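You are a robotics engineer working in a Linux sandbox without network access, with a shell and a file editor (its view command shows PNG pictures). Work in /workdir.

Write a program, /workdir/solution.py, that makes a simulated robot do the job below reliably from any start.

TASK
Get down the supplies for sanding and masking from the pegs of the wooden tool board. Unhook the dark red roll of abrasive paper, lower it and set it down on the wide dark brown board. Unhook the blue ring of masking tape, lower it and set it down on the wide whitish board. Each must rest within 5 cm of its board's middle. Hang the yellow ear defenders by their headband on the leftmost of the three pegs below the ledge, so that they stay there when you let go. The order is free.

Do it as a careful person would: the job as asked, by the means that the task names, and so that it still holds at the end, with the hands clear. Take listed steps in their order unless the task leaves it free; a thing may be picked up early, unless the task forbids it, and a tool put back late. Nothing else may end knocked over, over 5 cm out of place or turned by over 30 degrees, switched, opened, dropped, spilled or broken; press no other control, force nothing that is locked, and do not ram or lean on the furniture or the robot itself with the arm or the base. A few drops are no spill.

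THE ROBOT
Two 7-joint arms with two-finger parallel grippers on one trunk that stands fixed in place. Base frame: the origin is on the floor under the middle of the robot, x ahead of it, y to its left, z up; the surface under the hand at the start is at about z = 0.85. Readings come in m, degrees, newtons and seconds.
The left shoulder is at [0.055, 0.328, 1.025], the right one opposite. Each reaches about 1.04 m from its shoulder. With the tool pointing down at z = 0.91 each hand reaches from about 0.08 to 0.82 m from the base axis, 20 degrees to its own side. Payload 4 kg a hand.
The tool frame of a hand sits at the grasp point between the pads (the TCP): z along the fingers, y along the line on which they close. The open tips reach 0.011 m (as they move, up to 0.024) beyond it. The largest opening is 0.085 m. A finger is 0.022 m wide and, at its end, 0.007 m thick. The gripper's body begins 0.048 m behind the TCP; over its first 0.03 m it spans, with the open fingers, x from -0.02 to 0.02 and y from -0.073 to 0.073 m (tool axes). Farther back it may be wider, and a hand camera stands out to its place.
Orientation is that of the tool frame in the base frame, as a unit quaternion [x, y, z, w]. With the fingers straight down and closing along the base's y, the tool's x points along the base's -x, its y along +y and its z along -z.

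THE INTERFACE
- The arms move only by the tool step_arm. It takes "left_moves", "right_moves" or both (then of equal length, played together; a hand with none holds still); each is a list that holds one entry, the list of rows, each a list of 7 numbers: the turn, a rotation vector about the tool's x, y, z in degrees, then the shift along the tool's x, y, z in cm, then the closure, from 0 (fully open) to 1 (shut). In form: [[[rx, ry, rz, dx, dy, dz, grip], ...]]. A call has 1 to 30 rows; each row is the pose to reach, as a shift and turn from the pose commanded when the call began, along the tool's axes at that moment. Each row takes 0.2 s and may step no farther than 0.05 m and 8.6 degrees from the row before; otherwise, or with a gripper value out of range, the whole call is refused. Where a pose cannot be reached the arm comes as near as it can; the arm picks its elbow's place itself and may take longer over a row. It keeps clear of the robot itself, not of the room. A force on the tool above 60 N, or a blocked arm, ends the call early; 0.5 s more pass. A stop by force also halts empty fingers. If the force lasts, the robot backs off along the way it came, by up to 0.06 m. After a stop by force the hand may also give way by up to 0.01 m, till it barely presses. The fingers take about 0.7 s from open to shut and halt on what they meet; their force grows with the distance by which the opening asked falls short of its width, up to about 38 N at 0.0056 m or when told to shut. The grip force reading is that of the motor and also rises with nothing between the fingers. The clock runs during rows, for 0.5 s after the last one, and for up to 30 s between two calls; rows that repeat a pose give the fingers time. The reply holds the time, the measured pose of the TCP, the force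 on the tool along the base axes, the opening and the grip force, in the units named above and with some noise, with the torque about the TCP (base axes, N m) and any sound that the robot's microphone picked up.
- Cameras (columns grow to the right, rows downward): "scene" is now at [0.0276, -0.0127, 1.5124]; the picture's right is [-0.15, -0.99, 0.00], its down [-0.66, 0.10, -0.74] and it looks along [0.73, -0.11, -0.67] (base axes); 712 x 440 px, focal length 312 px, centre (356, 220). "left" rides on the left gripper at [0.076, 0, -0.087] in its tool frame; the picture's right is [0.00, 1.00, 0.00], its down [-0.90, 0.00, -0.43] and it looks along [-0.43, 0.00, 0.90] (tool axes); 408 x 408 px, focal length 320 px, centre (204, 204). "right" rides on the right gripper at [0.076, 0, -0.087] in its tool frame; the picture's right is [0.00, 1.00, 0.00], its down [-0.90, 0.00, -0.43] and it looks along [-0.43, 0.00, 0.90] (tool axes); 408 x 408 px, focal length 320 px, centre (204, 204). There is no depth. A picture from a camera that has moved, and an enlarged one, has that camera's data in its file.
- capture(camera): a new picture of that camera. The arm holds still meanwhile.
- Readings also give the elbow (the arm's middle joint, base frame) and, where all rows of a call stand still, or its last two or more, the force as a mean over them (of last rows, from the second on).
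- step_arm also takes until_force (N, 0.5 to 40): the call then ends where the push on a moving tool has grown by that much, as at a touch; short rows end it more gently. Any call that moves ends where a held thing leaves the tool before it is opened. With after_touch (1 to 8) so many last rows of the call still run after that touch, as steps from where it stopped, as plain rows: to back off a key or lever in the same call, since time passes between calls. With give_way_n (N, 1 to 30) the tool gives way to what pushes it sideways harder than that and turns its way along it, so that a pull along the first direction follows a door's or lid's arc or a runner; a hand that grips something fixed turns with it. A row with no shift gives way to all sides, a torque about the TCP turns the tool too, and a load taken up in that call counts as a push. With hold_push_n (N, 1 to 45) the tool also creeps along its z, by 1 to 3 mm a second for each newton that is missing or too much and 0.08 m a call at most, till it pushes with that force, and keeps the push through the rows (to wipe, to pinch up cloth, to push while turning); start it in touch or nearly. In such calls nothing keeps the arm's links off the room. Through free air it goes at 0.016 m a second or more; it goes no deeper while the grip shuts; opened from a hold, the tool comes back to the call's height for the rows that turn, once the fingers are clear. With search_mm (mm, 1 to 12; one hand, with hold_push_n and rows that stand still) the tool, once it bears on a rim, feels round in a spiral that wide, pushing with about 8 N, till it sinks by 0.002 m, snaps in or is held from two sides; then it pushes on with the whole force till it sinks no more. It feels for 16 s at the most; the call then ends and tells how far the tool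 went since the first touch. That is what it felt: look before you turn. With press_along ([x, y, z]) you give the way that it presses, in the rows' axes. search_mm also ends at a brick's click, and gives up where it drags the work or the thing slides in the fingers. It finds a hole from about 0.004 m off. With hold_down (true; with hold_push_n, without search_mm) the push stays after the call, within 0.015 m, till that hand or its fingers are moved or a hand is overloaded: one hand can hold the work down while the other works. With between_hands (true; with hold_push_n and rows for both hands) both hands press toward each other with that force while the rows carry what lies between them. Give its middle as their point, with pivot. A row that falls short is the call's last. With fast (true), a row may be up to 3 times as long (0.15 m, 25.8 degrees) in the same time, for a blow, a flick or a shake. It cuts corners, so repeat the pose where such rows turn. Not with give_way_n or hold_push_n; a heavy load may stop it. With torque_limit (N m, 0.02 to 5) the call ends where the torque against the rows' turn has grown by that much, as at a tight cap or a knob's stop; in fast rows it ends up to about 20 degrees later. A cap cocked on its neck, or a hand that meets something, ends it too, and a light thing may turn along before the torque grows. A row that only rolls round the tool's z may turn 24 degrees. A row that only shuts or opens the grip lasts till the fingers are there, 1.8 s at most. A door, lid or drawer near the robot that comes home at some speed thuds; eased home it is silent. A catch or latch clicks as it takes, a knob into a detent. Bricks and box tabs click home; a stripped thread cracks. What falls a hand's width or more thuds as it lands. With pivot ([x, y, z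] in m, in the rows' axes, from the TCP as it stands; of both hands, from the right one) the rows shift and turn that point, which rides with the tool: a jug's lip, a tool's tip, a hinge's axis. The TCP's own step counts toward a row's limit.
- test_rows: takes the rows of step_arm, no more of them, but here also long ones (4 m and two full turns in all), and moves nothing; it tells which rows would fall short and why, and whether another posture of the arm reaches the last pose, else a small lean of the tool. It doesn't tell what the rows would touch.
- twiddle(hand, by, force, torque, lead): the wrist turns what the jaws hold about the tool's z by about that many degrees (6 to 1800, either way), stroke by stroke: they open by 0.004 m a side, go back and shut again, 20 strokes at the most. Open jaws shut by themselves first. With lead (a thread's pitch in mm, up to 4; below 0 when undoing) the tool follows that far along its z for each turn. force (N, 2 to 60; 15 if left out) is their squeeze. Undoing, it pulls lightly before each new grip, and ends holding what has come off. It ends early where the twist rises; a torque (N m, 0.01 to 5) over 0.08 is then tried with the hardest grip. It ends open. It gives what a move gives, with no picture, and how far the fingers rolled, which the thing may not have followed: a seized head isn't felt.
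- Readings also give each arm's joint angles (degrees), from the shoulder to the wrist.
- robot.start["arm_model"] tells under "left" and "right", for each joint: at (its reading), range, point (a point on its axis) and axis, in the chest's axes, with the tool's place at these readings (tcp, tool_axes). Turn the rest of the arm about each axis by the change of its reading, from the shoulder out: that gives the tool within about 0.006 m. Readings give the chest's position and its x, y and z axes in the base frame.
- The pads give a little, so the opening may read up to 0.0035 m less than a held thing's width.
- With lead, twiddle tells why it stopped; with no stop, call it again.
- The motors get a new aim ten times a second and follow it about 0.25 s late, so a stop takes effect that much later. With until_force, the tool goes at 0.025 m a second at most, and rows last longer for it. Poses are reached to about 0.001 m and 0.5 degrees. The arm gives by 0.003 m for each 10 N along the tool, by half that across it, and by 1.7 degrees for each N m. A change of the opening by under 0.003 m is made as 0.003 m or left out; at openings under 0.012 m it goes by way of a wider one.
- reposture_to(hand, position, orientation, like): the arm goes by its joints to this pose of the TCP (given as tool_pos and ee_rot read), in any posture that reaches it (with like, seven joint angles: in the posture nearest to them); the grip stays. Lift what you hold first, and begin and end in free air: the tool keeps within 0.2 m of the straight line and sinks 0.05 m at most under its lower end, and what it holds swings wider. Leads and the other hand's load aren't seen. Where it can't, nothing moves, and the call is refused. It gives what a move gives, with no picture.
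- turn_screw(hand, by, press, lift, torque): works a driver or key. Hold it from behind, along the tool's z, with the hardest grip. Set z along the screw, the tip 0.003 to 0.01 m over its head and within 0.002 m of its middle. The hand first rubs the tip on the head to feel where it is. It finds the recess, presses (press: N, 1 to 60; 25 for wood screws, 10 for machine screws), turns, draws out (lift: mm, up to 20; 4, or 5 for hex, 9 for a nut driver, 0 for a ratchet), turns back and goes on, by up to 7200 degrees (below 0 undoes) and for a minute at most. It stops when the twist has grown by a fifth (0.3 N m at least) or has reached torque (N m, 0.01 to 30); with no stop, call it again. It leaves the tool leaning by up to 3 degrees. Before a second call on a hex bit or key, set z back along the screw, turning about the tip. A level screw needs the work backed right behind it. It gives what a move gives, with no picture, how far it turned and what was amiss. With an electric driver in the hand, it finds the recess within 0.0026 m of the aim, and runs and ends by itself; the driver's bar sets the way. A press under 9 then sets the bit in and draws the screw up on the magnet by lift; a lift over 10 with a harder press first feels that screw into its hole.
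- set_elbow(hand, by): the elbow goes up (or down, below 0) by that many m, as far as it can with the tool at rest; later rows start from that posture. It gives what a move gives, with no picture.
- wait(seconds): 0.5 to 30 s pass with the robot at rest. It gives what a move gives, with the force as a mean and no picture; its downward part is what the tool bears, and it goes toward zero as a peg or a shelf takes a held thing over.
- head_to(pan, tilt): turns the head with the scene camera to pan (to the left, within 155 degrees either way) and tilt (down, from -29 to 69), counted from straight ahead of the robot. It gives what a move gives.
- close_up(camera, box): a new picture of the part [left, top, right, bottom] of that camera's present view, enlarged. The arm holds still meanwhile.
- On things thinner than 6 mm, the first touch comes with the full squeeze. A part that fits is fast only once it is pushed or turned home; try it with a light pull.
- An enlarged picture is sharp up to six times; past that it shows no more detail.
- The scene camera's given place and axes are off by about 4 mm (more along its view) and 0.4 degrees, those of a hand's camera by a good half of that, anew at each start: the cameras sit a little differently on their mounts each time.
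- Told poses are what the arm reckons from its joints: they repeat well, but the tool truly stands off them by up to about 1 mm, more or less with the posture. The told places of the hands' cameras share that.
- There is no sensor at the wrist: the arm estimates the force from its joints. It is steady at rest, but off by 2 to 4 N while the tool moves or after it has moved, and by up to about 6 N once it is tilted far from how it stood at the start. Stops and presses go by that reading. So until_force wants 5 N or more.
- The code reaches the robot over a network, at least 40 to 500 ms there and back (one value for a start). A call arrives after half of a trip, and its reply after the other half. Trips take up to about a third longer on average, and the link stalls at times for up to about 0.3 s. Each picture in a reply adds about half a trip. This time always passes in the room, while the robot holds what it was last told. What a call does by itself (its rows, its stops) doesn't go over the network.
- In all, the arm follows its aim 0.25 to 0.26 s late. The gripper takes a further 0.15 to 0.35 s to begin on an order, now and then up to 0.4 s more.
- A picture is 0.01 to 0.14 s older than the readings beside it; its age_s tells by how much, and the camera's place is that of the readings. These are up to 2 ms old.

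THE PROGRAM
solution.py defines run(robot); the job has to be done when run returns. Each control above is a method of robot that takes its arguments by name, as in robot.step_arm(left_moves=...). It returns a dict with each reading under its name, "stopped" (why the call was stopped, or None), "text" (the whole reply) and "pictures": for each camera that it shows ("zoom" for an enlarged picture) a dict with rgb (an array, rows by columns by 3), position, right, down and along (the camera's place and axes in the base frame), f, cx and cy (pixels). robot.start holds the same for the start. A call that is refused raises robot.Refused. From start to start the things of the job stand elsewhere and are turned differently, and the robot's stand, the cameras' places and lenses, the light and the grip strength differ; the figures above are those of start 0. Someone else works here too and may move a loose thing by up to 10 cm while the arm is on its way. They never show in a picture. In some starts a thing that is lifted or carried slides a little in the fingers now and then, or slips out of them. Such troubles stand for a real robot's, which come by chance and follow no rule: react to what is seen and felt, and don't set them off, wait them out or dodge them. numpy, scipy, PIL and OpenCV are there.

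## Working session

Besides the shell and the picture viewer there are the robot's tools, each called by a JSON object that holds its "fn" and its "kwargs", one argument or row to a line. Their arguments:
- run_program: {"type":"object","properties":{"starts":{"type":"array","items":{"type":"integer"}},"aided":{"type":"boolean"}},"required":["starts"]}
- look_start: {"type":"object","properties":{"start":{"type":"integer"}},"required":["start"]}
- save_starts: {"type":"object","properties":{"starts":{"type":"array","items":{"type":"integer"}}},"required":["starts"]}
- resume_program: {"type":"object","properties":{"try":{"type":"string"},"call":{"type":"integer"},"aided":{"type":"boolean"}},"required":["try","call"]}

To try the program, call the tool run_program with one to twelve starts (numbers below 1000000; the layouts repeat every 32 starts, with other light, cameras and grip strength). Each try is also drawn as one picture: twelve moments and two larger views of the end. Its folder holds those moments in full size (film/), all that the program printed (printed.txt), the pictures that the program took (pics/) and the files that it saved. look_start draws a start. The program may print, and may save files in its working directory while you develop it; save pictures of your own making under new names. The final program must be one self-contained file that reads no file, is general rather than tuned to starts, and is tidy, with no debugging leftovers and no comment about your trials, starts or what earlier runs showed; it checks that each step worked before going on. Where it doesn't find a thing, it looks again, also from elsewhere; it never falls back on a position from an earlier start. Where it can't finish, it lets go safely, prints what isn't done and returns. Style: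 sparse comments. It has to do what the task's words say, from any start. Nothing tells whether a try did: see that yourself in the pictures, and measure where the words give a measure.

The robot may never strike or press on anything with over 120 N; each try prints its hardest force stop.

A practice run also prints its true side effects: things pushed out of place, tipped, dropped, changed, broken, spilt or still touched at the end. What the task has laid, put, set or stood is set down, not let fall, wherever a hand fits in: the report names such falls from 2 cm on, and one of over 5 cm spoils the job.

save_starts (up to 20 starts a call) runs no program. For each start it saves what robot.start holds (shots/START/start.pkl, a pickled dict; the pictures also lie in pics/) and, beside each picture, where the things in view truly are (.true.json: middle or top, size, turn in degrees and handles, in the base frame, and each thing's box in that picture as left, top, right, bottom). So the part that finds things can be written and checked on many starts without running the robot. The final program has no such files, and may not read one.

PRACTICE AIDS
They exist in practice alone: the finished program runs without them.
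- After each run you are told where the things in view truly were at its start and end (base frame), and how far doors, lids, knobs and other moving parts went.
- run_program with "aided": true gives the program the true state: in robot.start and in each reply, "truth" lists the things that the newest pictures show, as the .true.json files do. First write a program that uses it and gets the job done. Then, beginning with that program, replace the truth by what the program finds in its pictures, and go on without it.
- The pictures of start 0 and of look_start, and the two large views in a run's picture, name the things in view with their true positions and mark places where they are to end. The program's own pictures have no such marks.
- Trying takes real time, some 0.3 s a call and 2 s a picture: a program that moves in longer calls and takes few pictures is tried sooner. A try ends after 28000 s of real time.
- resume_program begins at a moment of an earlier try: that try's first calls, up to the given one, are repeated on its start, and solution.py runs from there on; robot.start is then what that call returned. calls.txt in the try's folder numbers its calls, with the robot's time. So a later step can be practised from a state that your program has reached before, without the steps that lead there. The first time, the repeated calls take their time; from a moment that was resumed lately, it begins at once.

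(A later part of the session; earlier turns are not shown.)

```bash
cd /workdir; cat dev/00_head.py dev/dbg.py dev/10_view.py dev/build.sh dev/show.sh
```

```text
"""Take the tape and the abrasive roll off their pegs, lay them on their boards, hang up the ear defenders."""
from collections import Counter, namedtuple
from functools import cached_property, partial
from itertools import product

import cv2
import numpy as np
from scipy.optimize import least_squares, minimize
from scipy.spatial.transform import Rotation as Rot

X, Y, Z = np.eye(3)
BENCH = 0.85
HANDS = ('left', 'right')

Ring = namedtuple('Ring', 'name colour outer inner face width board')
Board = namedtuple('Board', 'name pale height')
Plan = namedtuple('Plan', 'hand pose grasp gap')
Cargo = namedtuple('Cargo', 'balls resting refit')
TAPE = Ring('masking tape', 'blue', 0.056, 0.038, 0.041, 0.025, Board('whitish board', True, 0.020))
ROLL = Ring('abrasive roll', 'red', 0.0495, 0.025, 0.025, 0.036, Board('dark brown board', False, 0.022))
BOARD_SIZE = np.array([0.24, 0.11])
PEG_RADIUS = 0.005
LEDGE_EDGE = np.array([-0.03, 0, 0.11])  # its lower front edge, from a peg's tip


class Trouble(Exception):
    """A step did not work out."""


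def unit(v):
    v = np.asarray(v, float)
    return v / np.linalg.norm(v)


def frame(z, y):
    """Rotation matrix with the given z axis and a y axis as near to y as can be."""
    z = unit(z)
    y = unit(y - z * (z @ y))
    return np.column_stack([np.cross(y, z), y, z])


def turn(axis, degrees):
    return Rot.from_rotvec(unit(axis) * np.radians(degrees)).as_matrix()


def angle(a, b):
    return np.degrees(np.arccos(np.clip(unit(a) @ unit(b), -1, 1)))


def placed(pose, local):
    """A pose (origin, axes) that is given in the frame of another."""
    return pose[0] + pose[1] @ local[0], pose[1] @ local[1]


def inverse(pose):
    return -pose[0] @ pose[1], pose[1].T


def apart(a, b):
    """Difference of two poses in metres, with a turn counted at 5 cm from the origin."""
    return np.linalg.norm(a[0] - b[0]) + 0.05 * Rot.from_matrix(a[1].T @ b[1]).magnitude()


def circle(centre, axis, radius, n=48):
    R = frame(axis, np.eye(3)[np.argmin(np.abs(axis))])
    t = np.linspace(0, 2 * np.pi, n, endpoint=False)
    return centre + radius * (np.outer(np.cos(t), R[:, 0]) + np.outer(np.sin(t), R[:, 1]))


def climb(score, steps, rounds=1):
    """The offset from zero, searched in units of the given steps, with the highest score."""
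    steps, x = np.asarray(steps, float), np.zeros(len(steps))
    for size in 0.5 ** np.arange(rounds):
        simplex = x + size * np.vstack([np.zeros(len(x)), np.eye(len(x))])
        x = minimize(lambda v: -score(v * steps), x, method='Nelder-Mead',
                     options={'initial_simplex': simplex, 'xatol': 0.03, 'fatol': 1e9, 'maxfev': 70 * len(x)}).x
    return x * steps


import sys  #D
np.set_printoptions(precision=4, suppress=True, linewidth=250, legacy='1.25')  #D
_LOG = []  #D
def log(*a):  #D
    if not _LOG: _LOG.append(open('log.txt', 'w'))  #D
    print(*a, file=_LOG[0], flush=True)  #D
# ---------------------------------------------------------------- pictures

class View:
    """One picture with its camera, and the colour measures drawn from it."""

    def __init__(self, picture):
        self.origin = np.array(picture['position'], float)
        self.axes = np.array([picture[k] for k in ('right', 'down', 'along')], float)
        self.f = picture['f']
        self.centre = np.array([picture['cx'], picture['cy']]) - 0.5
        self.rgb = np.asarray(picture['rgb'])
        self.shape = self.rgb.shape[:2]
        r, g, b = np.log(cv2.GaussianBlur(self.rgb.astype(np.float32), (0, 0), 0.8) + 4).transpose(2, 0, 1)
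        self.light, self.warmth, self.purple = g, r - b, r + b - 2 * g
        self.hidden = np.zeros(self.shape, np.uint8)

    def off_wood(self, image):
        """A colour measure, counted from its usual value on the wood in this picture."""
        wood = (self.hidden == 0) & (self.warmth > 0.15) & (np.abs(self.purple) < 0.2) & (self.light > 4)
        return image - np.median(image[wood] if wood.sum() > 500 else image)

    @cached_property
    def tint(self):
        """Near 0 on wood, lit or shaded; well below 0 on black and on steel."""
        return self.off_wood(self.warmth + 0.28 * self.light)

    @cached_property
    def yellow(self):
        level = np.minimum((-0.22 - self.purple) / 0.08, (self.warmth + 0.28 * self.light - 1.85) / 0.1)
        level = np.minimum(level, (self.light - 3.9) / 0.2)
        return (np.clip(level, -1, 1) * (1 - self.hidden)).astype(np.float32)

    @cached_property
    def black(self):
        level = np.minimum((-0.19 - self.tint) / 0.1, (5.1 - self.light) / 0.2)
        return (np.clip(level, -1, 1) * (1 - self.hidden)).astype(np.float32)

    @cached_property
    def clutter(self):
        odd = (np.abs(self.tint) > 0.1) | (np.abs(self.off_wood(self.purple)) > 0.07)
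        return (odd | (self.off_wood(self.light) < -0.6)).astype(np.float32)

    def depth(self, points):
        return (points - self.origin) @ self.axes[2]

    def project(self, points):
        c = (points - self.origin) @ self.axes.T
        return c[..., :2] / np.maximum(c[..., 2:], 0.005) * self.f + self.centre

    def ray(self, pixel):
        return unit(np.append((np.asarray(pixel) - self.centre) / self.f, 1) @ self.axes)

    def at_height(self, pixel, z):
        ray = self.ray(pixel)
        return self.origin + ray * (z - self.origin[2]) / min(ray[2], -1e-3)

    def outline(self, points):
        return cv2.convexHull(np.clip(self.project(points), -2e4, 2e4).astype(np.float32))[:, 0]

    def paint(self, mask, points, value=1):
        cv2.fillConvexPoly(mask, np.round(self.outline(points) * 8).astype(np.int32), value, shift=3)
        return mask

    def sample(self, image, points):
        """Values of an image at these places, and whether each place is in plain sight."""
        uv = self.project(points).astype(np.float32)
        flat = uv.reshape(-1, 1, 2) if uv.ndim == 2 else uv
        values = cv2.remap(image, flat, None, cv2.INTER_LINEAR, borderMode=cv2.BORDER_REPLICATE)
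        hidden = cv2.remap(self.hidden, flat, None, cv2.INTER_NEAREST, borderValue=1)
        seen = (hidden.reshape(uv.shape[:-1]) == 0) & (self.depth(points) > 0.02)
        return values.reshape(uv.shape[:-1] + image.shape[2:]), seen

    def mask(self, colour):
        if colour == 'blue':
            m = (self.warmth < -0.35) & (self.light > 2.6)
        elif colour == 'red':
            m = (self.purple > 0.19) & (self.warmth > 0.5) & (self.warmth < 1.5) & (self.light > 2.6)
        else:
            m = self.yellow > 0
        m = cv2.medianBlur(m.astype(np.uint8), 3)
        return cv2.morphologyEx(m, cv2.MORPH_CLOSE, np.ones((3, 3))) & (1 - self.hidden)


def inside_by(polygon, pixels):
    """How far each pixel lies inside a convex polygon (below 0: outside)."""
    edge = np.roll(polygon, -1, 0) - polygon
    normal = edge[:, ::-1] * [-1, 1] / (np.linalg.norm(edge, axis=1, keepdims=True) + 1e-9)
    normal *= np.sign(((polygon.mean(0) - polygon) * normal).sum(1, keepdims=True))
    return (pixels @ normal.T - (polygon * normal).sum(1)).min(1)


def finger_blocks(opening):
    """Convex blocks, in the tool frame, that cover the fingers and their links."""
    tip, g = finger_tip(opening), opening / 2

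    def slab(x, y0, y1, *zs):
        return np.array(list(product((-x, x), (y0, y1), zs)))

    blocks = [slab(0.0125, g - 0.002, g + 0.009, tip + 0.001, tip - 0.04),
              np.vstack([slab(0.01, g, g + 0.014, tip - 0.006), slab(0.016, g - 0.002, g + 0.022, tip - 0.046)]),
              np.vstack([slab(0.021, g - 0.004, g + 0.016, tip - 0.04), slab(0.021, 0.003, 0.03, -0.07)]),
              np.vstack([slab(0.016, g, g + 0.04, tip - 0.04), slab(0.016, 0.01, 0.073, -0.07)])]
    return blocks + [b * [1, -1, 1] for b in blocks]


def finger_tip(opening):
    return 0.024 - 0.013 * (max(opening, 0) / 0.085) ** 2.5


#!/bin/bash
cd /workdir/dev
if [ "$1" = final ]; then cat 00_head.py 10_view.py 20_ring.py 30_ear.py 40_board.py 50_arm.py 60_body.py 70_job.py | grep -v '#D$' > ../solution.py
else cat 00_head.py dbg.py 10_view.py 20_ring.py 30_ear.py 40_board.py 50_arm.py 60_body.py 70_job.py $1 > ../solution.py; fi
cd ..; python3 -m py_compile solution.py && wc -l solution.py
#!/bin/bash
# condensed log
f=$(ls $1/log.txt $1/*/log.txt $1/printed.txt 2>/dev/null | head -1)
sed -E "s/ \{'stopped in row.*//; s/ \{'left_mean.*//; s/array//g; s/ +/ /g; s/: the force on the tool changed.*//; s/ \{'hardest press.*/ HP/" $f | cut -c1-${2:-210}
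```

```bash
cd /workdir; cat dev/70_job.py
```

```text
# ---------------------------------------------------------------- the job

class Job(Body):
    """Each step looks first, moves only what is out of place, and tells whether it moved anything."""

    def __init__(self, robot):
        super().__init__(robot)
        self.head = self.home = tuple(robot.start['head pan, tilt'])
        self.overview = None
        self.held = None
        self.cargo = None
        self.bench = None
        self.laid = set()
        self.troubles = Counter()
        self.failed_grasps = []

    # ---- looking

    def views(self):
        """The usual view of the bench first, then other head poses, then the hand cameras."""
        for hand in HANDS:
            self.park(hand)
        for pan, tilt in ((0, 0), (28, 0), (-28, 0), (0, 22)):
            head = self.home[0] + pan, min(self.home[1] + tilt, 68)
            if head != self.head:
                self.call('head_to', pan=head[0], tilt=head[1])
                self.head, self.overview = head, None
            if head != self.home:
                yield self.look('scene')
                continue
            self.overview = self.overview or self.look('scene')
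            yield self.overview
        if self.peg is None:
            return
        for hand, sides in (('left', (0.1, -0.2)), ('right', (-0.45, -0.75))):
            for side, (ahead, slope) in product(sides, ((-0.5, 0), (-0.28, 0.8))):
                try:
                    self.go(hand, self.peg + [ahead, side, -0.05], frame(slope * X - Z, -Y))
                except Trouble:
                    continue
                yield self.look(hand)
            self.park(hand)

    def search(self, name, find):
        for view in self.views():
            found = find(view)
            if found is not None:
                return found
        raise Trouble(f'the {name} cannot be found')

    def spot_ring(self, ring, view):
        if view.camera in HANDS:
            finds = [find_ring(ring, view)]
        else:
            finds = []
            for _, centre, _ in ring_candidates(ring, view)[:3]:
                zoom = self.zoom(view, centre, 2 * ring.outer)
                finds.append(zoom and find_ring(ring, zoom, centre))
                if finds[-1] and finds[-1][1] > 0.85:
                    break
        return max(filter(None, finds), key=lambda find: find[1], default=[None])[0]

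    def locate_pegs(self):
        """The leftmost peg, from the rings that hang on two of the three and from the bare one."""
        tips = []
        for ring in (TAPE, ROLL):
            try:
                centre = self.search(ring.name, lambda view: self.spot_ring(ring, view))[0]
            except Trouble:
                continue
            if centre[2] > BENCH + 0.2:
                tips.append(centre + Z * (ring.inner - PEG_RADIUS))
        if not tips:
            raise Trouble('the pegs cannot be found')
        right, left = (pick(tips, key=lambda tip: tip[1]) for pick in (min, max))
        self.peg = np.array([min(tip[0] for tip in tips), *left[1:]])
        step, view = Y * (left[1] - right[1]), next(self.views())
        if len(tips) == 2 and not self.bare_peg(view, right - step) and self.bare_peg(view, left + step):
            self.peg = self.peg + step
        log('peg', self.peg)  #D

    def bare_peg(self, view, near):
        zoom = self.zoom(view, near, 0.08)
        log('bare', near, zoom and find_peg([zoom], near, (0.01, 0.03, 0.03)))  #D
        return zoom is not None and find_peg([zoom], near, (0.01, 0.03, 0.03))[1] > 0.1

    def measure_peg(self, hand):
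        self.grip(hand, 0.085)
        views = []
        for side in np.array([0.055, -0.055]) * np.sign(self.pose(hand)[0][1] - self.peg[1]):
            self.reach(hand, self.peg + [-0.12, side, -0.02], frame(X, -Y))
            views.append(self.look(hand))
        tip, clarity = find_peg(views, self.peg - X * 0.02, (0.04, 0.02, 0.02))
        log('tip', tip, clarity, 'was', self.peg)  #D
        self.slide(hand, self.pose(hand)[0] - X * 0.05)
        if clarity < 0.06:
            raise Trouble('the leftmost peg is not seen bare')
        self.peg = tip

    # ---- taking hold and letting go

    def make_room(self, hand):
        self.overview = None
        self.park(HANDS[1 - HANDS.index(hand)])

    def choose(self, options, hands, view, own):
        """The easiest of the (cost, pose, grasp, gap, goal poses) options, as a plan for one hand."""
        crowd = view.clutter * (1 - cv2.dilate(own, np.ones((9, 9))))
        if view.camera == 'scene' or self.bench is None:
            self.bench = view, crowd
        best = np.inf, None
        for (cost, pose, grasp, gap, goals), hand in product(options, hands):
            p, R = placed(pose, grasp)
            arm = self.arms[hand]
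            cost += 0.7 * arm.effort(p, R) + 0.3 * (arm.effort(p - R[:, 2] * 0.16, R) + arm.effort(p + Z * 0.07, R))
            cost += 6 * sum(apart((p, R), failed) < 0.03 for failed in self.failed_grasps)
            if cost >= best[0]:
                continue
            cost += min(min(arm.effort(*placed(goal, grasp)) for goal in goals), 12)
            if p[2] < BENCH + 0.2:
                balls = p + HAND_BALLS[2:, :3] @ R.T
                room = np.minimum(balls[:, 2] - BENCH, self.peg[0] + 0.07 - balls[:, 0]) - HAND_BALLS[2:, 3]
                fingers = np.array(list(product((-0.012, 0, 0.012), np.linspace(-1, 1, 7) * (gap / 2 + 0.022), [0.02])))
                cost += 200 * max(0.01 - room.min(), 0) + 3 * view.sample(crowd, p + fingers @ R.T)[0].mean()
            if cost < best[0]:
                best = cost, Plan(hand, pose, grasp, gap)
        if best[1] is None:
            raise Trouble('it is out of reach')
        log('plan', round(best[0], 2), best[1].hand, *placed(best[1].pose, best[1].grasp)[1].T[1:])  #D
        return best[1]

    def take(self, plan, replan, track):
        """Close in on a thing in stages, looking again at each, and shut the fingers on it."""
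        hand, stage, stages = plan.hand, 0, (0.15, 0.08, 0.04)
        self.make_room(hand)
        for _ in range(10):
            p, R = placed(plan.pose, plan.grasp)
            self.reach(hand, p - R[:, 2] * stages[stage], R)
            view = self.look(hand)
            pose = track(view, plan.pose)
            if pose is None:
                raise Trouble('it is no longer where it was')
            if apart(pose, plan.pose) > 0.022:
                if stage:
                    self.slide(hand, p - R[:, 2] * stages[0])
                plan, stage = replan(pose, [hand], view), 0
                continue
            plan, stage = plan._replace(pose=pose), stage + 1
            if stage == 1:
                self.grip(hand, plan.gap + 0.02)
            if stage == len(stages):
                break
        else:
            raise Trouble('it does not keep still')
        p, R = placed(plan.pose, plan.grasp)
        self.slide(hand, p - R[:, 2] * 0.036, R)
        self.failed_grasps.append((p, R))
        if self.feel(hand, p, R, 7, 0.006) > 0.006:
            raise Trouble('something is in the way of the fingers')
        if not max(plan.gap - 0.015, 0.002) < self.grip(hand, 0) < plan.gap + 0.014:
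            self.grip(hand, plan.gap + 0.02)
            raise Trouble('the fingers did not get a proper hold')
        self.failed_grasps.pop()
        self.held = placed(inverse(self.pose(hand)), plan.pose)
        return plan

    def carry(self, hand, cargo):
        self.cargo = cargo
        self.load[hand] = np.column_stack([self.held[0] + cargo.balls[:, :3] @ self.held[1].T, cargo.balls[:, 3]])

    def see_held(self, hand):
        view = self.look(hand)
        self.held = self.cargo.refit(view, self.pose(hand), self.held)
        self.carry(hand, self.cargo)
        return view

    def lift(self, hand):
        """Raise a thing clear of its neighbours and draw it in from the bench's edge or from the wall."""
        p, R = self.pose(hand)
        inward = X * np.clip(0.5 - p[0], -0.08, 0.08)
        if self.play(hand, [(p + Z * 0.13 * s + inward * max(2 * s - 1, 0), R) for s in np.linspace(0, 1, 13)[1:]]):
            raise Trouble('it cannot be lifted')

    def tool_for(self, pose, shift=0):
        return placed((pose[0] + shift, pose[1]), inverse(self.held))

    def let_go(self, hand, way, wider):
        self.load[hand] = None
        self.grip(hand, self.width(hand) + wider)
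        self.slide(hand, self.pose(hand)[0] + way * 0.06, step=0.008)

    def draw_back(self, hand):
        """Get clear of the pegs or of the things on the bench."""
        p, R = self.pose(hand)
        if self.peg is not None and p[2] > BENCH + 0.25 and p[0] > self.peg[0] - 0.12:
            self.slide(hand, np.array([self.peg[0] - 0.14, *p[1:]]), step=0.01)
        elif p[2] < BENCH + 0.12:
            self.slide(hand, p - R[:, 2] * 0.04, step=0.008)
            self.slide(hand, self.pose(hand)[0] + Z * (BENCH + 0.13 - p[2]), step=0.012)

    def put_aside(self, hand):
        """Set what the hand holds down on a bare part of the bench."""
        self.see_held(hand)
        grid, room = (a[::6, ::6].reshape(-1, *a.shape[2:]) for a in bare_bench(*self.bench))
        merit = 150 * np.minimum(room, 0.11) - 4 * np.linalg.norm(grid - self.pose(hand)[0] * [0.6, 1, 1], axis=1)
        options = []
        for spot, yaw in product(np.argsort(-merit)[:40], range(0, 360, 30)):
            pose = self.cargo.resting(*grid[spot, :2], yaw)
            p, R = self.tool_for(pose, Z * 0.15)
            turning = Rot.from_matrix(self.pose(hand)[1].T @ R).magnitude()
            options.append((self.arms[hand].effort(p, R) + turning - merit[spot], pose))
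        pose = min(options, key=lambda option: option[0])[1]
        log('aside', pose[0], pose[1][:, 1])  #D
        self.reach(hand, *self.tool_for(pose, Z * 0.15))
        self.see_held(hand)
        self.slide(hand, *self.tool_for(pose, Z * 0.07))
        self.feel(hand, *self.tool_for(pose, -Z * 0.025), 6, 0.035)
        self.let_go(hand, -self.pose(hand)[1][:, 2], 0.034)

    def recover(self):
        self.overview = None
        for hand in HANDS:
            self.draw_back(hand)
            if self.load[hand] is not None:
                self.put_aside(hand)
                self.draw_back(hand)
            if self.width(hand) < 0.08:
                self.grip(hand, 0.085)
        self.overview = None
        self.call('wait', seconds=2)

    # ---- rings

    def ring_options(self, ring, pose, place):
        centre, axes = pose
        above = place[0] + Z * 0.12
        goals = [ring_flat(ring, above, side * place[1]) for side in (1, -1)]
        if centre[2] > BENCH + 0.2:
            for side, roll in ((-1, 0), (1, 180)):
                yield (0, (centre, frame(axes[:, 2], side * Y)), *ring_grasp(ring, 0, roll), goals)
            return
        goals += [ring_flat(ring, above, side * np.cross(Z, place[1])) for side in (1, -1)]
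        for face, way, lean, roll in product((0, 180), range(0, 360, 30), (0, 18, -18, 35, -35), (0, 180)):
            turned = centre, axes @ turn(Y, face) @ turn(Z, way)
            grasp, gap = ring_grasp(ring, lean, roll)
            down = angle(placed(turned, grasp)[1][:, 2], -Z)
            if down < 62:
                yield (lean / 22) ** 2 + (down / 60) ** 2, turned, grasp, gap, goals

    def lay_ring(self, hand, ring, place):
        """Bring the ring over its board, which is watched on the way down, and set it there."""
        heights, stage, way = (0.13, 0.07), 0, None
        for _ in range(8):
            if way is None:
                ways = [(turn(Z, a) @ place[1], a) for a in (0, 180, 90, 270, 45, 135, 225, 315)]
                way = min(ways, key=lambda w: 1.5 * abs(np.sin(np.radians(w[1]))) + self.arms[hand].effort(
                    *self.tool_for(ring_flat(ring, place[0], w[0]), Z * heights[0])))[0]
            self.reach(hand, *self.tool_for(ring_flat(ring, place[0], way), Z * heights[stage]))
            view = self.see_held(hand)
            seen = find_board(ring.board, [view], place) or find_board(ring.board, [view, self.look('scene')], place)
            if seen is None:
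                raise Trouble(f'the {ring.board.name} is no longer where it was')
            moved, place = np.linalg.norm(seen[0] - place[0]) > 0.025, seen
            if moved:
                self.draw_back(hand)
                stage, way = 0, None
            elif stage == 0:
                stage = 1
            else:
                goal = ring_flat(ring, place[0], way)
                self.slide(hand, *self.tool_for(goal, Z * 0.025))
                if 0.002 < self.feel(hand, *self.tool_for(goal, -Z * 0.013), 6, 0.024) < 0.028:
                    self.let_go(hand, -self.pose(hand)[1][:, 2], 0.018)
                    return place
                self.draw_back(hand)
                stage, way = 0, None
        raise Trouble(f'it cannot be set down on the {ring.board.name}')

    def ring_in_place(self, ring, place):
        """Look from close above whether the ring lies flat in the middle of its board."""
        def cost(option):
            hand, p, R = option
            return self.arms[hand].effort(p, R) + 8 * apart(self.pose(hand), (p, R))

        facing = [frame(slope * X - Z, turn(Z, a) @ place[1]) for a in range(0, 360, 90) for slope in (0, 0.35)]
        hand, p, R = min(((h, place[0] - R[:, 2] * 0.17, R) for h in HANDS for R in facing), key=cost)
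        self.make_room(hand)
        self.reach(hand, p, R)
        self.grip(hand, 0.085)
        view = self.look(hand)
        place, found = find_board(ring.board, [view], place), find_ring(ring, view, place[0])
        return bool(place and found and ring_on(ring, found[0], place, 0.03))

    def bring_down(self, ring):
        place = self.search(ring.board.name, lambda view: find_board(ring.board, [view]))
        pose, view = self.search(ring.name, lambda view: (seen := self.spot_ring(ring, view)) and (seen, view))
        if ring in self.laid and (ring_on(ring, pose, place, 0.025) or self.ring_in_place(ring, place)):
            return False
        self.laid.discard(ring)

        def replan(pose, hands, view):
            return self.choose(self.ring_options(ring, pose, place), hands, view, view.mask(ring.colour))

        def resting(x, y, yaw):
            return ring_flat(ring, np.array([x, y, BENCH]), turn(Z, yaw) @ Y)

        hand, (centre, _), _, _ = self.take(replan(pose, HANDS, view), replan, partial(track_ring, ring))
        self.carry(hand, Cargo(np.array([[0, 0, 0, ring.outer]]), resting, partial(fit_held_ring, ring)))
        if centre[2] > BENCH + 0.2:
            p = self.pose(hand)[0]
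            if abs(centre[1] - self.peg[1]) < 0.06:
                self.peg = centre + Z * (ring.inner - PEG_RADIUS)
            self.slide(hand, p + Z * 0.009, step=0.004)
            if self.feel(hand, p + [-0.075, 0, 0.016], None, 12, 0.01) > 0.01:
                raise Trouble('it does not come off its peg')
            self.slide(hand, p + [-0.14, 0, 0.01])
        else:
            self.lift(hand)
        place = self.lay_ring(hand, ring, place)
        self.laid.add(ring)
        if not self.ring_in_place(ring, place):
            raise Trouble(f'it does not lie in the middle of the {ring.board.name}')
        return True

    # ---- ear defenders

    def band_options(self, pose):
        for face, degrees, lean in product((0, 180), (40, -40, 55, -55), (0, 20, -20)):
            turned, grasp = (pose[0], pose[1] @ turn(Y, face)), band_grasp(degrees, lean)
            down = angle(placed(turned, grasp)[1][:, 2], -Z)
            if down < 80:
                yield (abs(degrees) - 40) / 15 + abs(lean) / 2 + (down / 60) ** 2, turned, grasp, 0.01, [hanging(self.peg)]

    def aim_band(self, hand):
        """See how they sit in the fingers now, and find a pose on the peg that the arm can bring them to."""
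        self.see_held(hand)
        origin, axes = hanging(self.peg)
        crown = origin + axes @ band_point(0)
        easier = np.cross(self.tool_for((origin, axes))[1][:, 2], self.peg - self.arms[hand].shoulder)
        for give, most in ((0, 3), (4, 5), (8, 9)):
            spin = turn(easier, give)
            goal = crown + spin @ (origin - crown) + axes[:, 2] * 0.0012 * give, spin @ axes
            p, R = self.tool_for(goal, Z * 0.022)
            beyond = np.maximum(self.peg + LEDGE_EDGE - p - HAND_BALLS[:, :3] @ R.T, 0)
            gap = (np.hypot(beyond[:, 0], beyond[:, 2]) - HAND_BALLS[:, 3]).min()
            log('aim', give, round(gap, 4), round(self.arms[hand].effort(p, R), 1))  #D
            if gap > 0.004 and self.arms[hand].effort(p, R) < most:
                return goal
        raise Trouble('they have turned too far in the fingers')

    def hook(self, hand):
        """Pass the headband over the peg, lower it until the peg bears it, and let go."""
        out, over = hanging(self.peg)[1][:, 2], Z * 0.022
        goal = self.aim_band(hand)
        for _ in range(3):
            for back in (0.17, 0.075):
                self.reach(hand, *self.tool_for(goal, over + out * back))
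                goal = self.aim_band(hand)
            self.slide(hand, *self.tool_for(goal, over + out * 0.06))
            short = self.feel(hand, *self.tool_for(goal, over), 8, 0.008)
            if short < 0.008:
                top = self.pose(hand)[0] + out * 0.003 * (short > 0)
                self.slide(hand, top)
                if 0.002 < self.feel(hand, top - Z * 0.036, None, 5, 0.02) < 0.022:
                    self.let_go(hand, out, 0.018)
                    return
                self.slide(hand, top, step=0.008)
            self.slide(hand, self.pose(hand)[0] + out * 0.07, step=0.008)
        raise Trouble('the headband does not find the peg')

    def seen_on_peg(self, hand):
        self.make_room(hand)
        self.reach(hand, self.peg + [-0.16, 0, -0.06], frame(X, -Y))
        self.grip(hand, 0.085)
        return on_peg(self.look(hand), self.peg)

    def hang_up(self):
        view = next(self.views())
        zoom = self.zoom(view, hanging(self.peg)[0] - Z * 0.04, 0.16)
        if zoom is not None and zoom.mask('yellow').mean() > 0.01:
            nearest = min(HANDS, key=lambda hand: self.arms[hand].effort(self.peg - X * 0.16, frame(X, -Y)))
            if on_peg(zoom, self.peg) or self.seen_on_peg(nearest):
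                return False
        pose, view = self.search('ear defenders', lambda view: (seen := find_defenders(view)) and (seen, view))

        def replan(pose, hands, view):
            return self.choose(self.band_options(pose), hands, view, np.minimum(draw_defenders(view, *pose), 1))

        plan = replan(pose, HANDS, view)
        hand = plan.hand
        self.make_room(hand)
        self.measure_peg(hand)
        self.take(plan, replan, track_defenders)
        self.carry(hand, Cargo(DEFENDER_BALLS, lying, fit_held_band))
        self.lift(hand)
        self.hook(hand)
        if not self.seen_on_peg(hand):
            raise Trouble('they did not stay on the peg')
        return True

    # ---- the whole

    def attempt(self, name, step):
        """Try a step until it works or has failed too often. Tells whether it is done and whether anything moved."""
        before = self.troubles[name]
        while self.troubles[name] < 5:
            try:
                if self.peg is None:
                    self.locate_pegs()
                return True, step() or self.troubles[name] > before
            except (Trouble, self.robot.Refused) as trouble:
                print(f'{name}: {trouble}')
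                log('TROUBLE at t', self.now['t'], name, trouble)  #D
                self.troubles[name] += 1
                self.safely(self.recover)
        return False, self.troubles[name] > before

    def safely(self, action, *args):
        try:
            action(*args)
        except (Trouble, self.robot.Refused) as trouble:
            print(f'while clearing the hands: {trouble}')


def run(robot):
    job = Job(robot)
    steps = {f'{ring.name} onto the {ring.board.name}': partial(job.bring_down, ring) for ring in (TAPE, ROLL)}
    steps['ear defenders onto the leftmost peg'] = job.hang_up
    for _ in range(4):
        job.overview = None
        results = {name: job.attempt(name, step) for name, step in steps.items()}
        if not any(moved for _, moved in results.values()):
            break
    for hand in HANDS:
        job.safely(job.park, hand)
    undone = [name for name, (done, _) in results.items() if not done]
    print('Not done: ' + '; '.join(undone) if undone else 'All done.')
```

```bash
cd /workdir; cat dev/50_arm.py dev/60_body.py
```

```text
# ---------------------------------------------------------------- arms

def rot_z(a):
    c, s, o, i = np.cos(a), np.sin(a), np.zeros_like(a), np.ones_like(a)
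    return np.moveaxis(np.array([[c, -s, o], [s, c, o], [o, o, i]]), (0, 1), (-2, -1))


def rot_y(a):
    c, s, o, i = np.cos(a), np.sin(a), np.zeros_like(a), np.ones_like(a)
    return np.moveaxis(np.array([[c, o, s], [o, i, o], [-s, o, c]]), (0, 1), (-2, -1))


def euler_zyz(R, flip):
    return (np.arctan2(flip * R[:, 1, 2], flip * R[:, 0, 2]), flip * np.arccos(np.clip(R[:, 2, 2], -1, 1)),
            np.arctan2(flip * R[:, 2, 1], -flip * R[:, 2, 0]))


class Arm:
    """Kinematics of one arm, worked out from the robot's own model of it."""

    def __init__(self, model, chest):
        points = np.array(model['point'] + [model['tcp']], float)
        axes = np.array(model['axis'], float)
        self.tool = np.array(model['tool_axes'], float).T
        for i, at in enumerate(model['at']):
            R = turn(axes[i], -at)
            points[i + 1:] = (points[i + 1:] - points[i]) @ R.T + points[i]
            axes[i + 1:] = axes[i + 1:] @ R.T
            self.tool = R @ self.tool
        self.points = points + chest
        self.sign = np.sign([axes[i, 1 if i % 2 else 2] for i in range(7)])
        self.low, self.high = np.array(model['range'], float).T
        self.shoulder = np.array([*self.points[0, :2], self.points[1, 2]])
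        self.upper, self.fore, self.hand = np.diff(self.points[[1, 3, 5, 7], 2])

    def forward(self, q):
        """Elbow, wrist, TCP and tool axes for each row of joint angles."""
        a = np.radians(np.atleast_2d(q)) * self.sign
        R, p, places = np.eye(3), self.points[0], []
        for i in range(7):
            R = R @ (rot_y if i % 2 else rot_z)(a[:, i])
            p = p + R @ (self.points[i + 1] - self.points[i])
            places.append(p)
        return places[2], places[4], places[6], R @ self.tool

    def postures(self, p, R):
        """Joint angles that reach a pose, for a sweep of elbow places."""
        line = p - self.hand * R[:, 2] - self.shoulder
        d = np.linalg.norm(line)
        if not 0.2 < d < self.upper + self.fore - 0.01:
            return np.zeros((0, 7))
        n = line / d
        up = unit(Z - n * n[2])
        swivel = np.radians(np.arange(-70, 71, 5.0))
        along = (d * d + self.upper ** 2 - self.fore ** 2) / (2 * d)
        out = np.outer(np.cos(swivel), up) + np.outer(np.sin(swivel), np.cross(n, up))
        elbow = n * along + out * np.sqrt(self.upper ** 2 - along ** 2)
        u, f = elbow / self.upper, (line - elbow) / self.fore
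        y = np.cross(u, f)
        y /= np.linalg.norm(y, axis=1, keepdims=True)
        upper = np.stack([np.cross(y, u), y, u], -1)
        bend = np.arccos(np.clip((u * f).sum(1), -1, 1))
        wrist = np.swapaxes(upper @ rot_y(bend), 1, 2) @ R @ self.tool.T
        q = np.degrees(np.concatenate([np.column_stack([*euler_zyz(upper, a), bend, *euler_zyz(wrist, b)])
                                       for a in (1, -1) for b in (1, -1)])) * self.sign
        return q[((q > self.low + 4) & (q < self.high - 4)).all(1)]

    def strain(self, q):
        """Low for an elbow-up posture far from the joints' ends and from a stretched arm."""
        room = np.minimum(q - self.low, self.high - q)
        return (((q / [110, 400, 55, 1e3, 90, 300, 200]) ** 2).sum(-1) + np.exp(-(room - 4) / 9).sum(-1) * 2
                + (np.maximum(60 - q[..., 3], 0) / 20) ** 2 + 0.4 * np.exp(-(q[..., 5] / 15) ** 2))

    def effort(self, p, R):
        q = self.postures(p, R)
        return self.strain(q).min() if len(q) else np.inf


# ---------------------------------------------------------------- moving

# Balls (x, y, z, radius) in the tool frame that cover fingers, gripper, camera and wrist.
HAND_BALLS = np.array([[0, 0.03, 0, 0.025], [0, -0.03, 0, 0.025], [0, 0.045, -0.055, 0.03], [0, -0.045, -0.055, 0.03],
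                       [0.076, 0, -0.09, 0.025], [0, 0, -0.11, 0.05], [0.04, 0, -0.16, 0.06], [0, 0, -0.22, 0.05]])


class Body:
    """The robot's controls, with paths that keep clear of the room."""

    def __init__(self, robot):
        self.robot = robot
        self.now = robot.start
        chest = np.array(robot.start['chest position'])
        self.arms = {h: Arm(robot.start['arm_model'][h], chest) for h in HANDS}
        self.closure = dict.fromkeys(HANDS, 0.0)
        self.load = dict.fromkeys(HANDS)
        self.peg = None

    def call(self, control, **args):
        reply = getattr(self.robot, control)(**args)
        if 'left_tool_pos' in reply:
            self.now = reply
        return reply

    def pose(self, hand):
        return np.array(self.now[hand + '_tool_pos']), Rot.from_quat(self.now[hand + '_ee_rot']).as_matrix()

    def joints(self, hand):
        return np.array(self.now[hand + '_joint angles'], float)

    def width(self, hand):
        return self.now[hand + '_gripper_width']

    def balls(self, hand, q, load=True):
        """Centres (postures, balls, 3) and radii of balls that cover the arm and what it holds."""
        arm = self.arms[hand]
        elbow, wrist, tcp, R = arm.forward(q)
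        t = np.linspace(0, 1, 5)[:, None]
        upper = arm.shoulder + (elbow - arm.shoulder)[:, None] * t[:-1]
        fore = elbow[:, None] + (wrist - elbow)[:, None] * t
        tool = HAND_BALLS if self.load[hand] is None or not load else np.vstack([HAND_BALLS, self.load[hand]])
        centres = np.concatenate([upper, fore, tcp[:, None] + tool[:, :3] @ np.swapaxes(R, 1, 2)], 1)
        return centres, np.concatenate([[0.07] * 5, [0.06] * 4, tool[:, 3]])

    def clearance(self, hand, q):
        """Least distance of each posture from the bench with its things, the tool board and the other arm."""
        centres, radii = self.balls(hand, q)
        x, y, z = np.moveaxis(centres, -1, 0)
        gaps = [np.maximum(z - BENCH - 0.07, 0.16 - x)]
        if self.peg is not None:
            ahead, left, up = np.moveaxis(centres - self.peg, -1, 0)
            gaps += [-0.03 - ahead,
                     np.maximum(-0.1 - ahead, z - BENCH - 0.2),
                     np.maximum(-0.42 - ahead, 0.33 - left),
                     np.max([-0.3 - ahead, 0.85 + left, z - BENCH - 0.25], 0)]
        other = HANDS[1 - HANDS.index(hand)]
        others, sizes = self.balls(other, self.joints(other))
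        gaps.append((np.linalg.norm(centres[:, :, None] - others[0], axis=-1) - sizes).min(-1))
        return (np.min(gaps, 0) - radii)[:, 1:].min(1)

    def passable(self, hand, a, b):
        """Whether the straight joint path is clear, or at least never tighter than at its ends."""
        gaps = self.clearance(hand, np.linspace(a, b, 25))
        ramp = np.minimum(np.linspace(gaps[0], gaps[0] + 0.08, 25), np.linspace(gaps[-1] + 0.08, gaps[-1], 25))
        return bool((gaps >= np.minimum(ramp, 0.025) - 0.01).all())

    def best_postures(self, hand, p, R, after):
        arm = self.arms[hand]
        q = arm.postures(p, R)
        if not len(q):
            return q
        cost = arm.strain(q) + np.abs(q - after).max(1) / 150 + 30 * np.maximum(0.02 - self.clearance(hand, q), 0)
        return q[np.argsort(cost)[:8]]

    def route(self, hand, goals):
        """Postures that lead by clear joint paths to one of the goals, with as few stops as can be."""
        arm, start = self.arms[hand], self.joints(hand)
        for goal in goals:
            if self.passable(hand, start, goal):
                return [goal]
        chance = np.random.default_rng(0)
        for goal in goals:
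            stops = start + (goal - start) * chance.random((800, 1))
            stops += chance.normal(size=(800, 7)) * chance.random((800, 1)) * [35, 25, 15, 35, 25, 35, 0]
            stops = stops[((stops > arm.low + 5) & (stops < arm.high - 5)).all(1)]
            stops = stops[self.clearance(hand, stops) > 0.025]
            length = np.linalg.norm(stops - start, axis=1) + np.linalg.norm(stops - goal, axis=1)
            rise = np.maximum(arm.forward(stops)[2][:, 2] - BENCH - 0.45, 0)
            outward, inward = [], []
            for q in stops[np.argsort(length + 10 * arm.strain(stops) + 600 * rise)[:200]]:
                first, second = self.passable(hand, start, q), self.passable(hand, q, goal)
                if first and second:
                    return [q, goal]
                outward += [q] * first
                inward += [q] * second
            for a, b in product(outward[:15], inward[:15]):
                if self.passable(hand, a, b):
                    return [a, b, goal]
        raise Trouble(f'the {hand} arm finds no clear way')

    def go(self, hand, p, R):
        """Travel through free air along a clear path of the joints."""
        route = self.route(hand, self.best_postures(hand, p, R, self.joints(hand))[::2])
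        _, _, ps, Rs = self.arms[hand].forward(np.array(route))
        ps[-1], Rs[-1] = p, R
        for stop in zip(ps, Rs, route):
            if self.load[hand] is not None or not self.reposture(hand, *stop):
                self.sweep(hand, *stop)

    def reposture(self, hand, p, R, q):
        try:
            reply = self.call('reposture_to', hand=hand, position=p.tolist(),
                              orientation=Rot.from_matrix(R).as_quat().tolist(), like=q.tolist())
        except self.robot.Refused:
            log('refused', sys.exc_info()[1])  #D
            return False
        log('go', hand, p, 'q', np.round(q), 'got', np.round(self.joints(hand)), 't', reply['t'], reply['stopped'])  #D
        if reply['stopped']:
            raise Trouble(f'the {hand} arm was stopped on its way')
        return True

    def sweep(self, hand, p, R, q):
        """Lead the tool, gently at both ends, along the curve that it draws when the joints go straight to q."""
        share = np.linspace(0, 1, 400)[:, None]
        _, _, ps, Rs = self.arms[hand].forward(np.linspace(self.joints(hand), q, 400))
        p0, R0 = self.pose(hand)
        ps += (1 - share) * (p0 - ps[0]) + share * (p - ps[-1])
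        first, last = (Rot.from_matrix(a @ b.T).as_rotvec() for a, b in ((R0, Rs[0]), (R, Rs[-1])))
        turns = Rot.from_rotvec((1 - share) * first + share * last) * Rot.from_matrix(Rs)
        steps = np.maximum(np.linalg.norm(np.diff(ps, axis=0), axis=1) / 0.022,
                           np.degrees((turns[1:] * turns[:-1].inv()).magnitude()) / 3.8)
        done = np.append(0, np.cumsum(steps))
        t = np.linspace(0, 1, int(done[-1]) + 3)[1:]
        picks = np.minimum(np.searchsorted(done, done[-1] * t * t * (3 - 2 * t)), 399)
        stopped = self.play(hand, list(zip(ps[picks], turns[picks].as_matrix())))
        log('sweep q', np.round(q), 'got', np.round(self.joints(hand)))  #D
        if stopped:
            raise Trouble(f'the {hand} arm was stopped on its way')

    def slide(self, hand, p, R=None, step=0.02, touch=None):
        """Move along a straight line. Tells whether a touch or stop ended it."""
        p0, R0 = self.pose(hand)
        spin = np.zeros(3) if R is None else Rot.from_matrix(R0.T @ R).as_rotvec()
        n = int(np.ceil(max(np.linalg.norm(p - p0) / step, np.degrees(np.linalg.norm(spin)) / 4, 2)))
        return self.play(hand, [(p0 + (p - p0) * s, R0 @ Rot.from_rotvec(spin * s).as_matrix())
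                                for s in np.arange(1, n + 1) / n], touch)

    def play(self, hand, path, touch=None):
        guard = {'until_force': touch} if touch else {}
        for i in range(0, len(path), 30):
            p0, R0 = self.pose(hand)
            rows = [[*Rot.from_matrix(R0.T @ R).as_rotvec(degrees=True).tolist(), *(100 * (p - p0) @ R0).tolist(),
                     self.closure[hand]] for p, R in path[i:i + 30]]
            reply = self.call('step_arm', **{hand + '_moves': [rows]}, **guard)
            log('play', hand, len(rows), path[i:i + 30][-1][0], 'at', self.pose(hand)[0], 'F', reply[hand + '_force'], 'w', self.width(hand), 't', reply['t'], (reply['stopped'] or '')[:110], {k: v for k, v in reply.items() if k not in self.robot.start and 'allow' not in k and k != 'truth'} or '')  #D
            self.check_load(hand, reply)
            if reply['stopped']:
                return True
            (p, R), (p1, R1) = path[i:i + 30][-1], self.pose(hand)
            if np.linalg.norm(p1 - p) > 0.02 or Rot.from_matrix(R1.T @ R).magnitude() > 0.12:
                raise Trouble(f'the {hand} arm falls short')
        return False

    def reach(self, hand, p, R):
        p0, R0 = self.pose(hand)
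        if np.linalg.norm(p - p0) > 0.13 or Rot.from_matrix(R0.T @ R).magnitude() > 0.5:
            self.go(hand, p, R)
        elif self.slide(hand, p, R):
            raise Trouble(f'the {hand} arm was stopped on its way')

    def feel(self, hand, p, R, force, slack):
        """Move slowly to p or to a touch, and tell how far short the tool ends. An early touch is tried again."""
        for _ in range(3):
            before = self.pose(hand)[0]
            stopped = self.slide(hand, p, R, step=0.004, touch=force)
            short = np.linalg.norm(self.pose(hand)[0] - p) if stopped else 0.0
            if short < slack or np.linalg.norm(self.pose(hand)[0] - before) < 0.005:
                break
        return short

    def grip(self, hand, opening):
        self.closure[hand] = float(np.clip(1 - opening / 0.085, 0, 1))
        reply = self.call('step_arm', **{hand + '_moves': [[[0] * 6 + [self.closure[hand]]] * 3]})
        log('grip', hand, opening, self.width(hand), reply[hand + '_finger_force'], reply[hand + '_force'], reply['stopped'])  #D
        return self.width(hand)

    def check_load(self, hand, reply):
        if self.load[hand] is not None and (self.width(hand) < 0.0015 or 'left the' in (reply['stopped'] or '')):
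            self.load[hand] = None
            raise Trouble('it slipped out of the fingers')

    def park(self, hand):
        p = self.arms[hand].shoulder * [0, 1.35, 0] + [0.27, 0, BENCH + 0.33]
        if np.linalg.norm(self.pose(hand)[0] - p) > 0.02:
            self.go(hand, p, frame(-Z, -Y))

    def look(self, camera, box=None):
        """A new view, with the robot's own parts marked as hiding what lies behind them."""
        if box is None:
            view = View(self.call('capture', camera=camera)['pictures'][camera])
        else:
            view = View(self.call('close_up', camera=camera, box=box)['pictures']['zoom'])
        view.camera = camera
        if camera in HANDS:
            p, R = self.pose(camera)
            parts = [p + block @ R.T for block in finger_blocks(self.width(camera))]
        else:
            parts = [part for hand in HANDS for part in self.arm_blocks(hand)]
        for part in parts:
            part = part[view.depth(part) > 0.005]
            if len(part) > 3:
                view.paint(view.hidden, part)
        return view

    def arm_blocks(self, hand):
        (centres,), radii = self.balls(hand, self.joints(hand), load=False)
        ball = np.array([unit(d) for d in product((-1, 0, 1), repeat=3) if any(d)])
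        points = centres[:, None] + ball * radii[:, None, None] * 1.15
        return [np.vstack([points[i], points[i + 1 if i < 8 else 14]]) for i in range(len(points))]

    def zoom(self, view, point, radius):
        """The scene camera's enlarged view of a place, or None where that is outside its picture."""
        middle, half = view.project(point), max(radius * view.f / view.depth(point), 37)
        size = np.array(view.shape[::-1])
        if (middle < 0).any() or (middle > size).any():
            return None
        box = np.clip([middle - half, middle + half], 0, size)
        return self.look('scene', np.round(box).astype(int).ravel().tolist())
```

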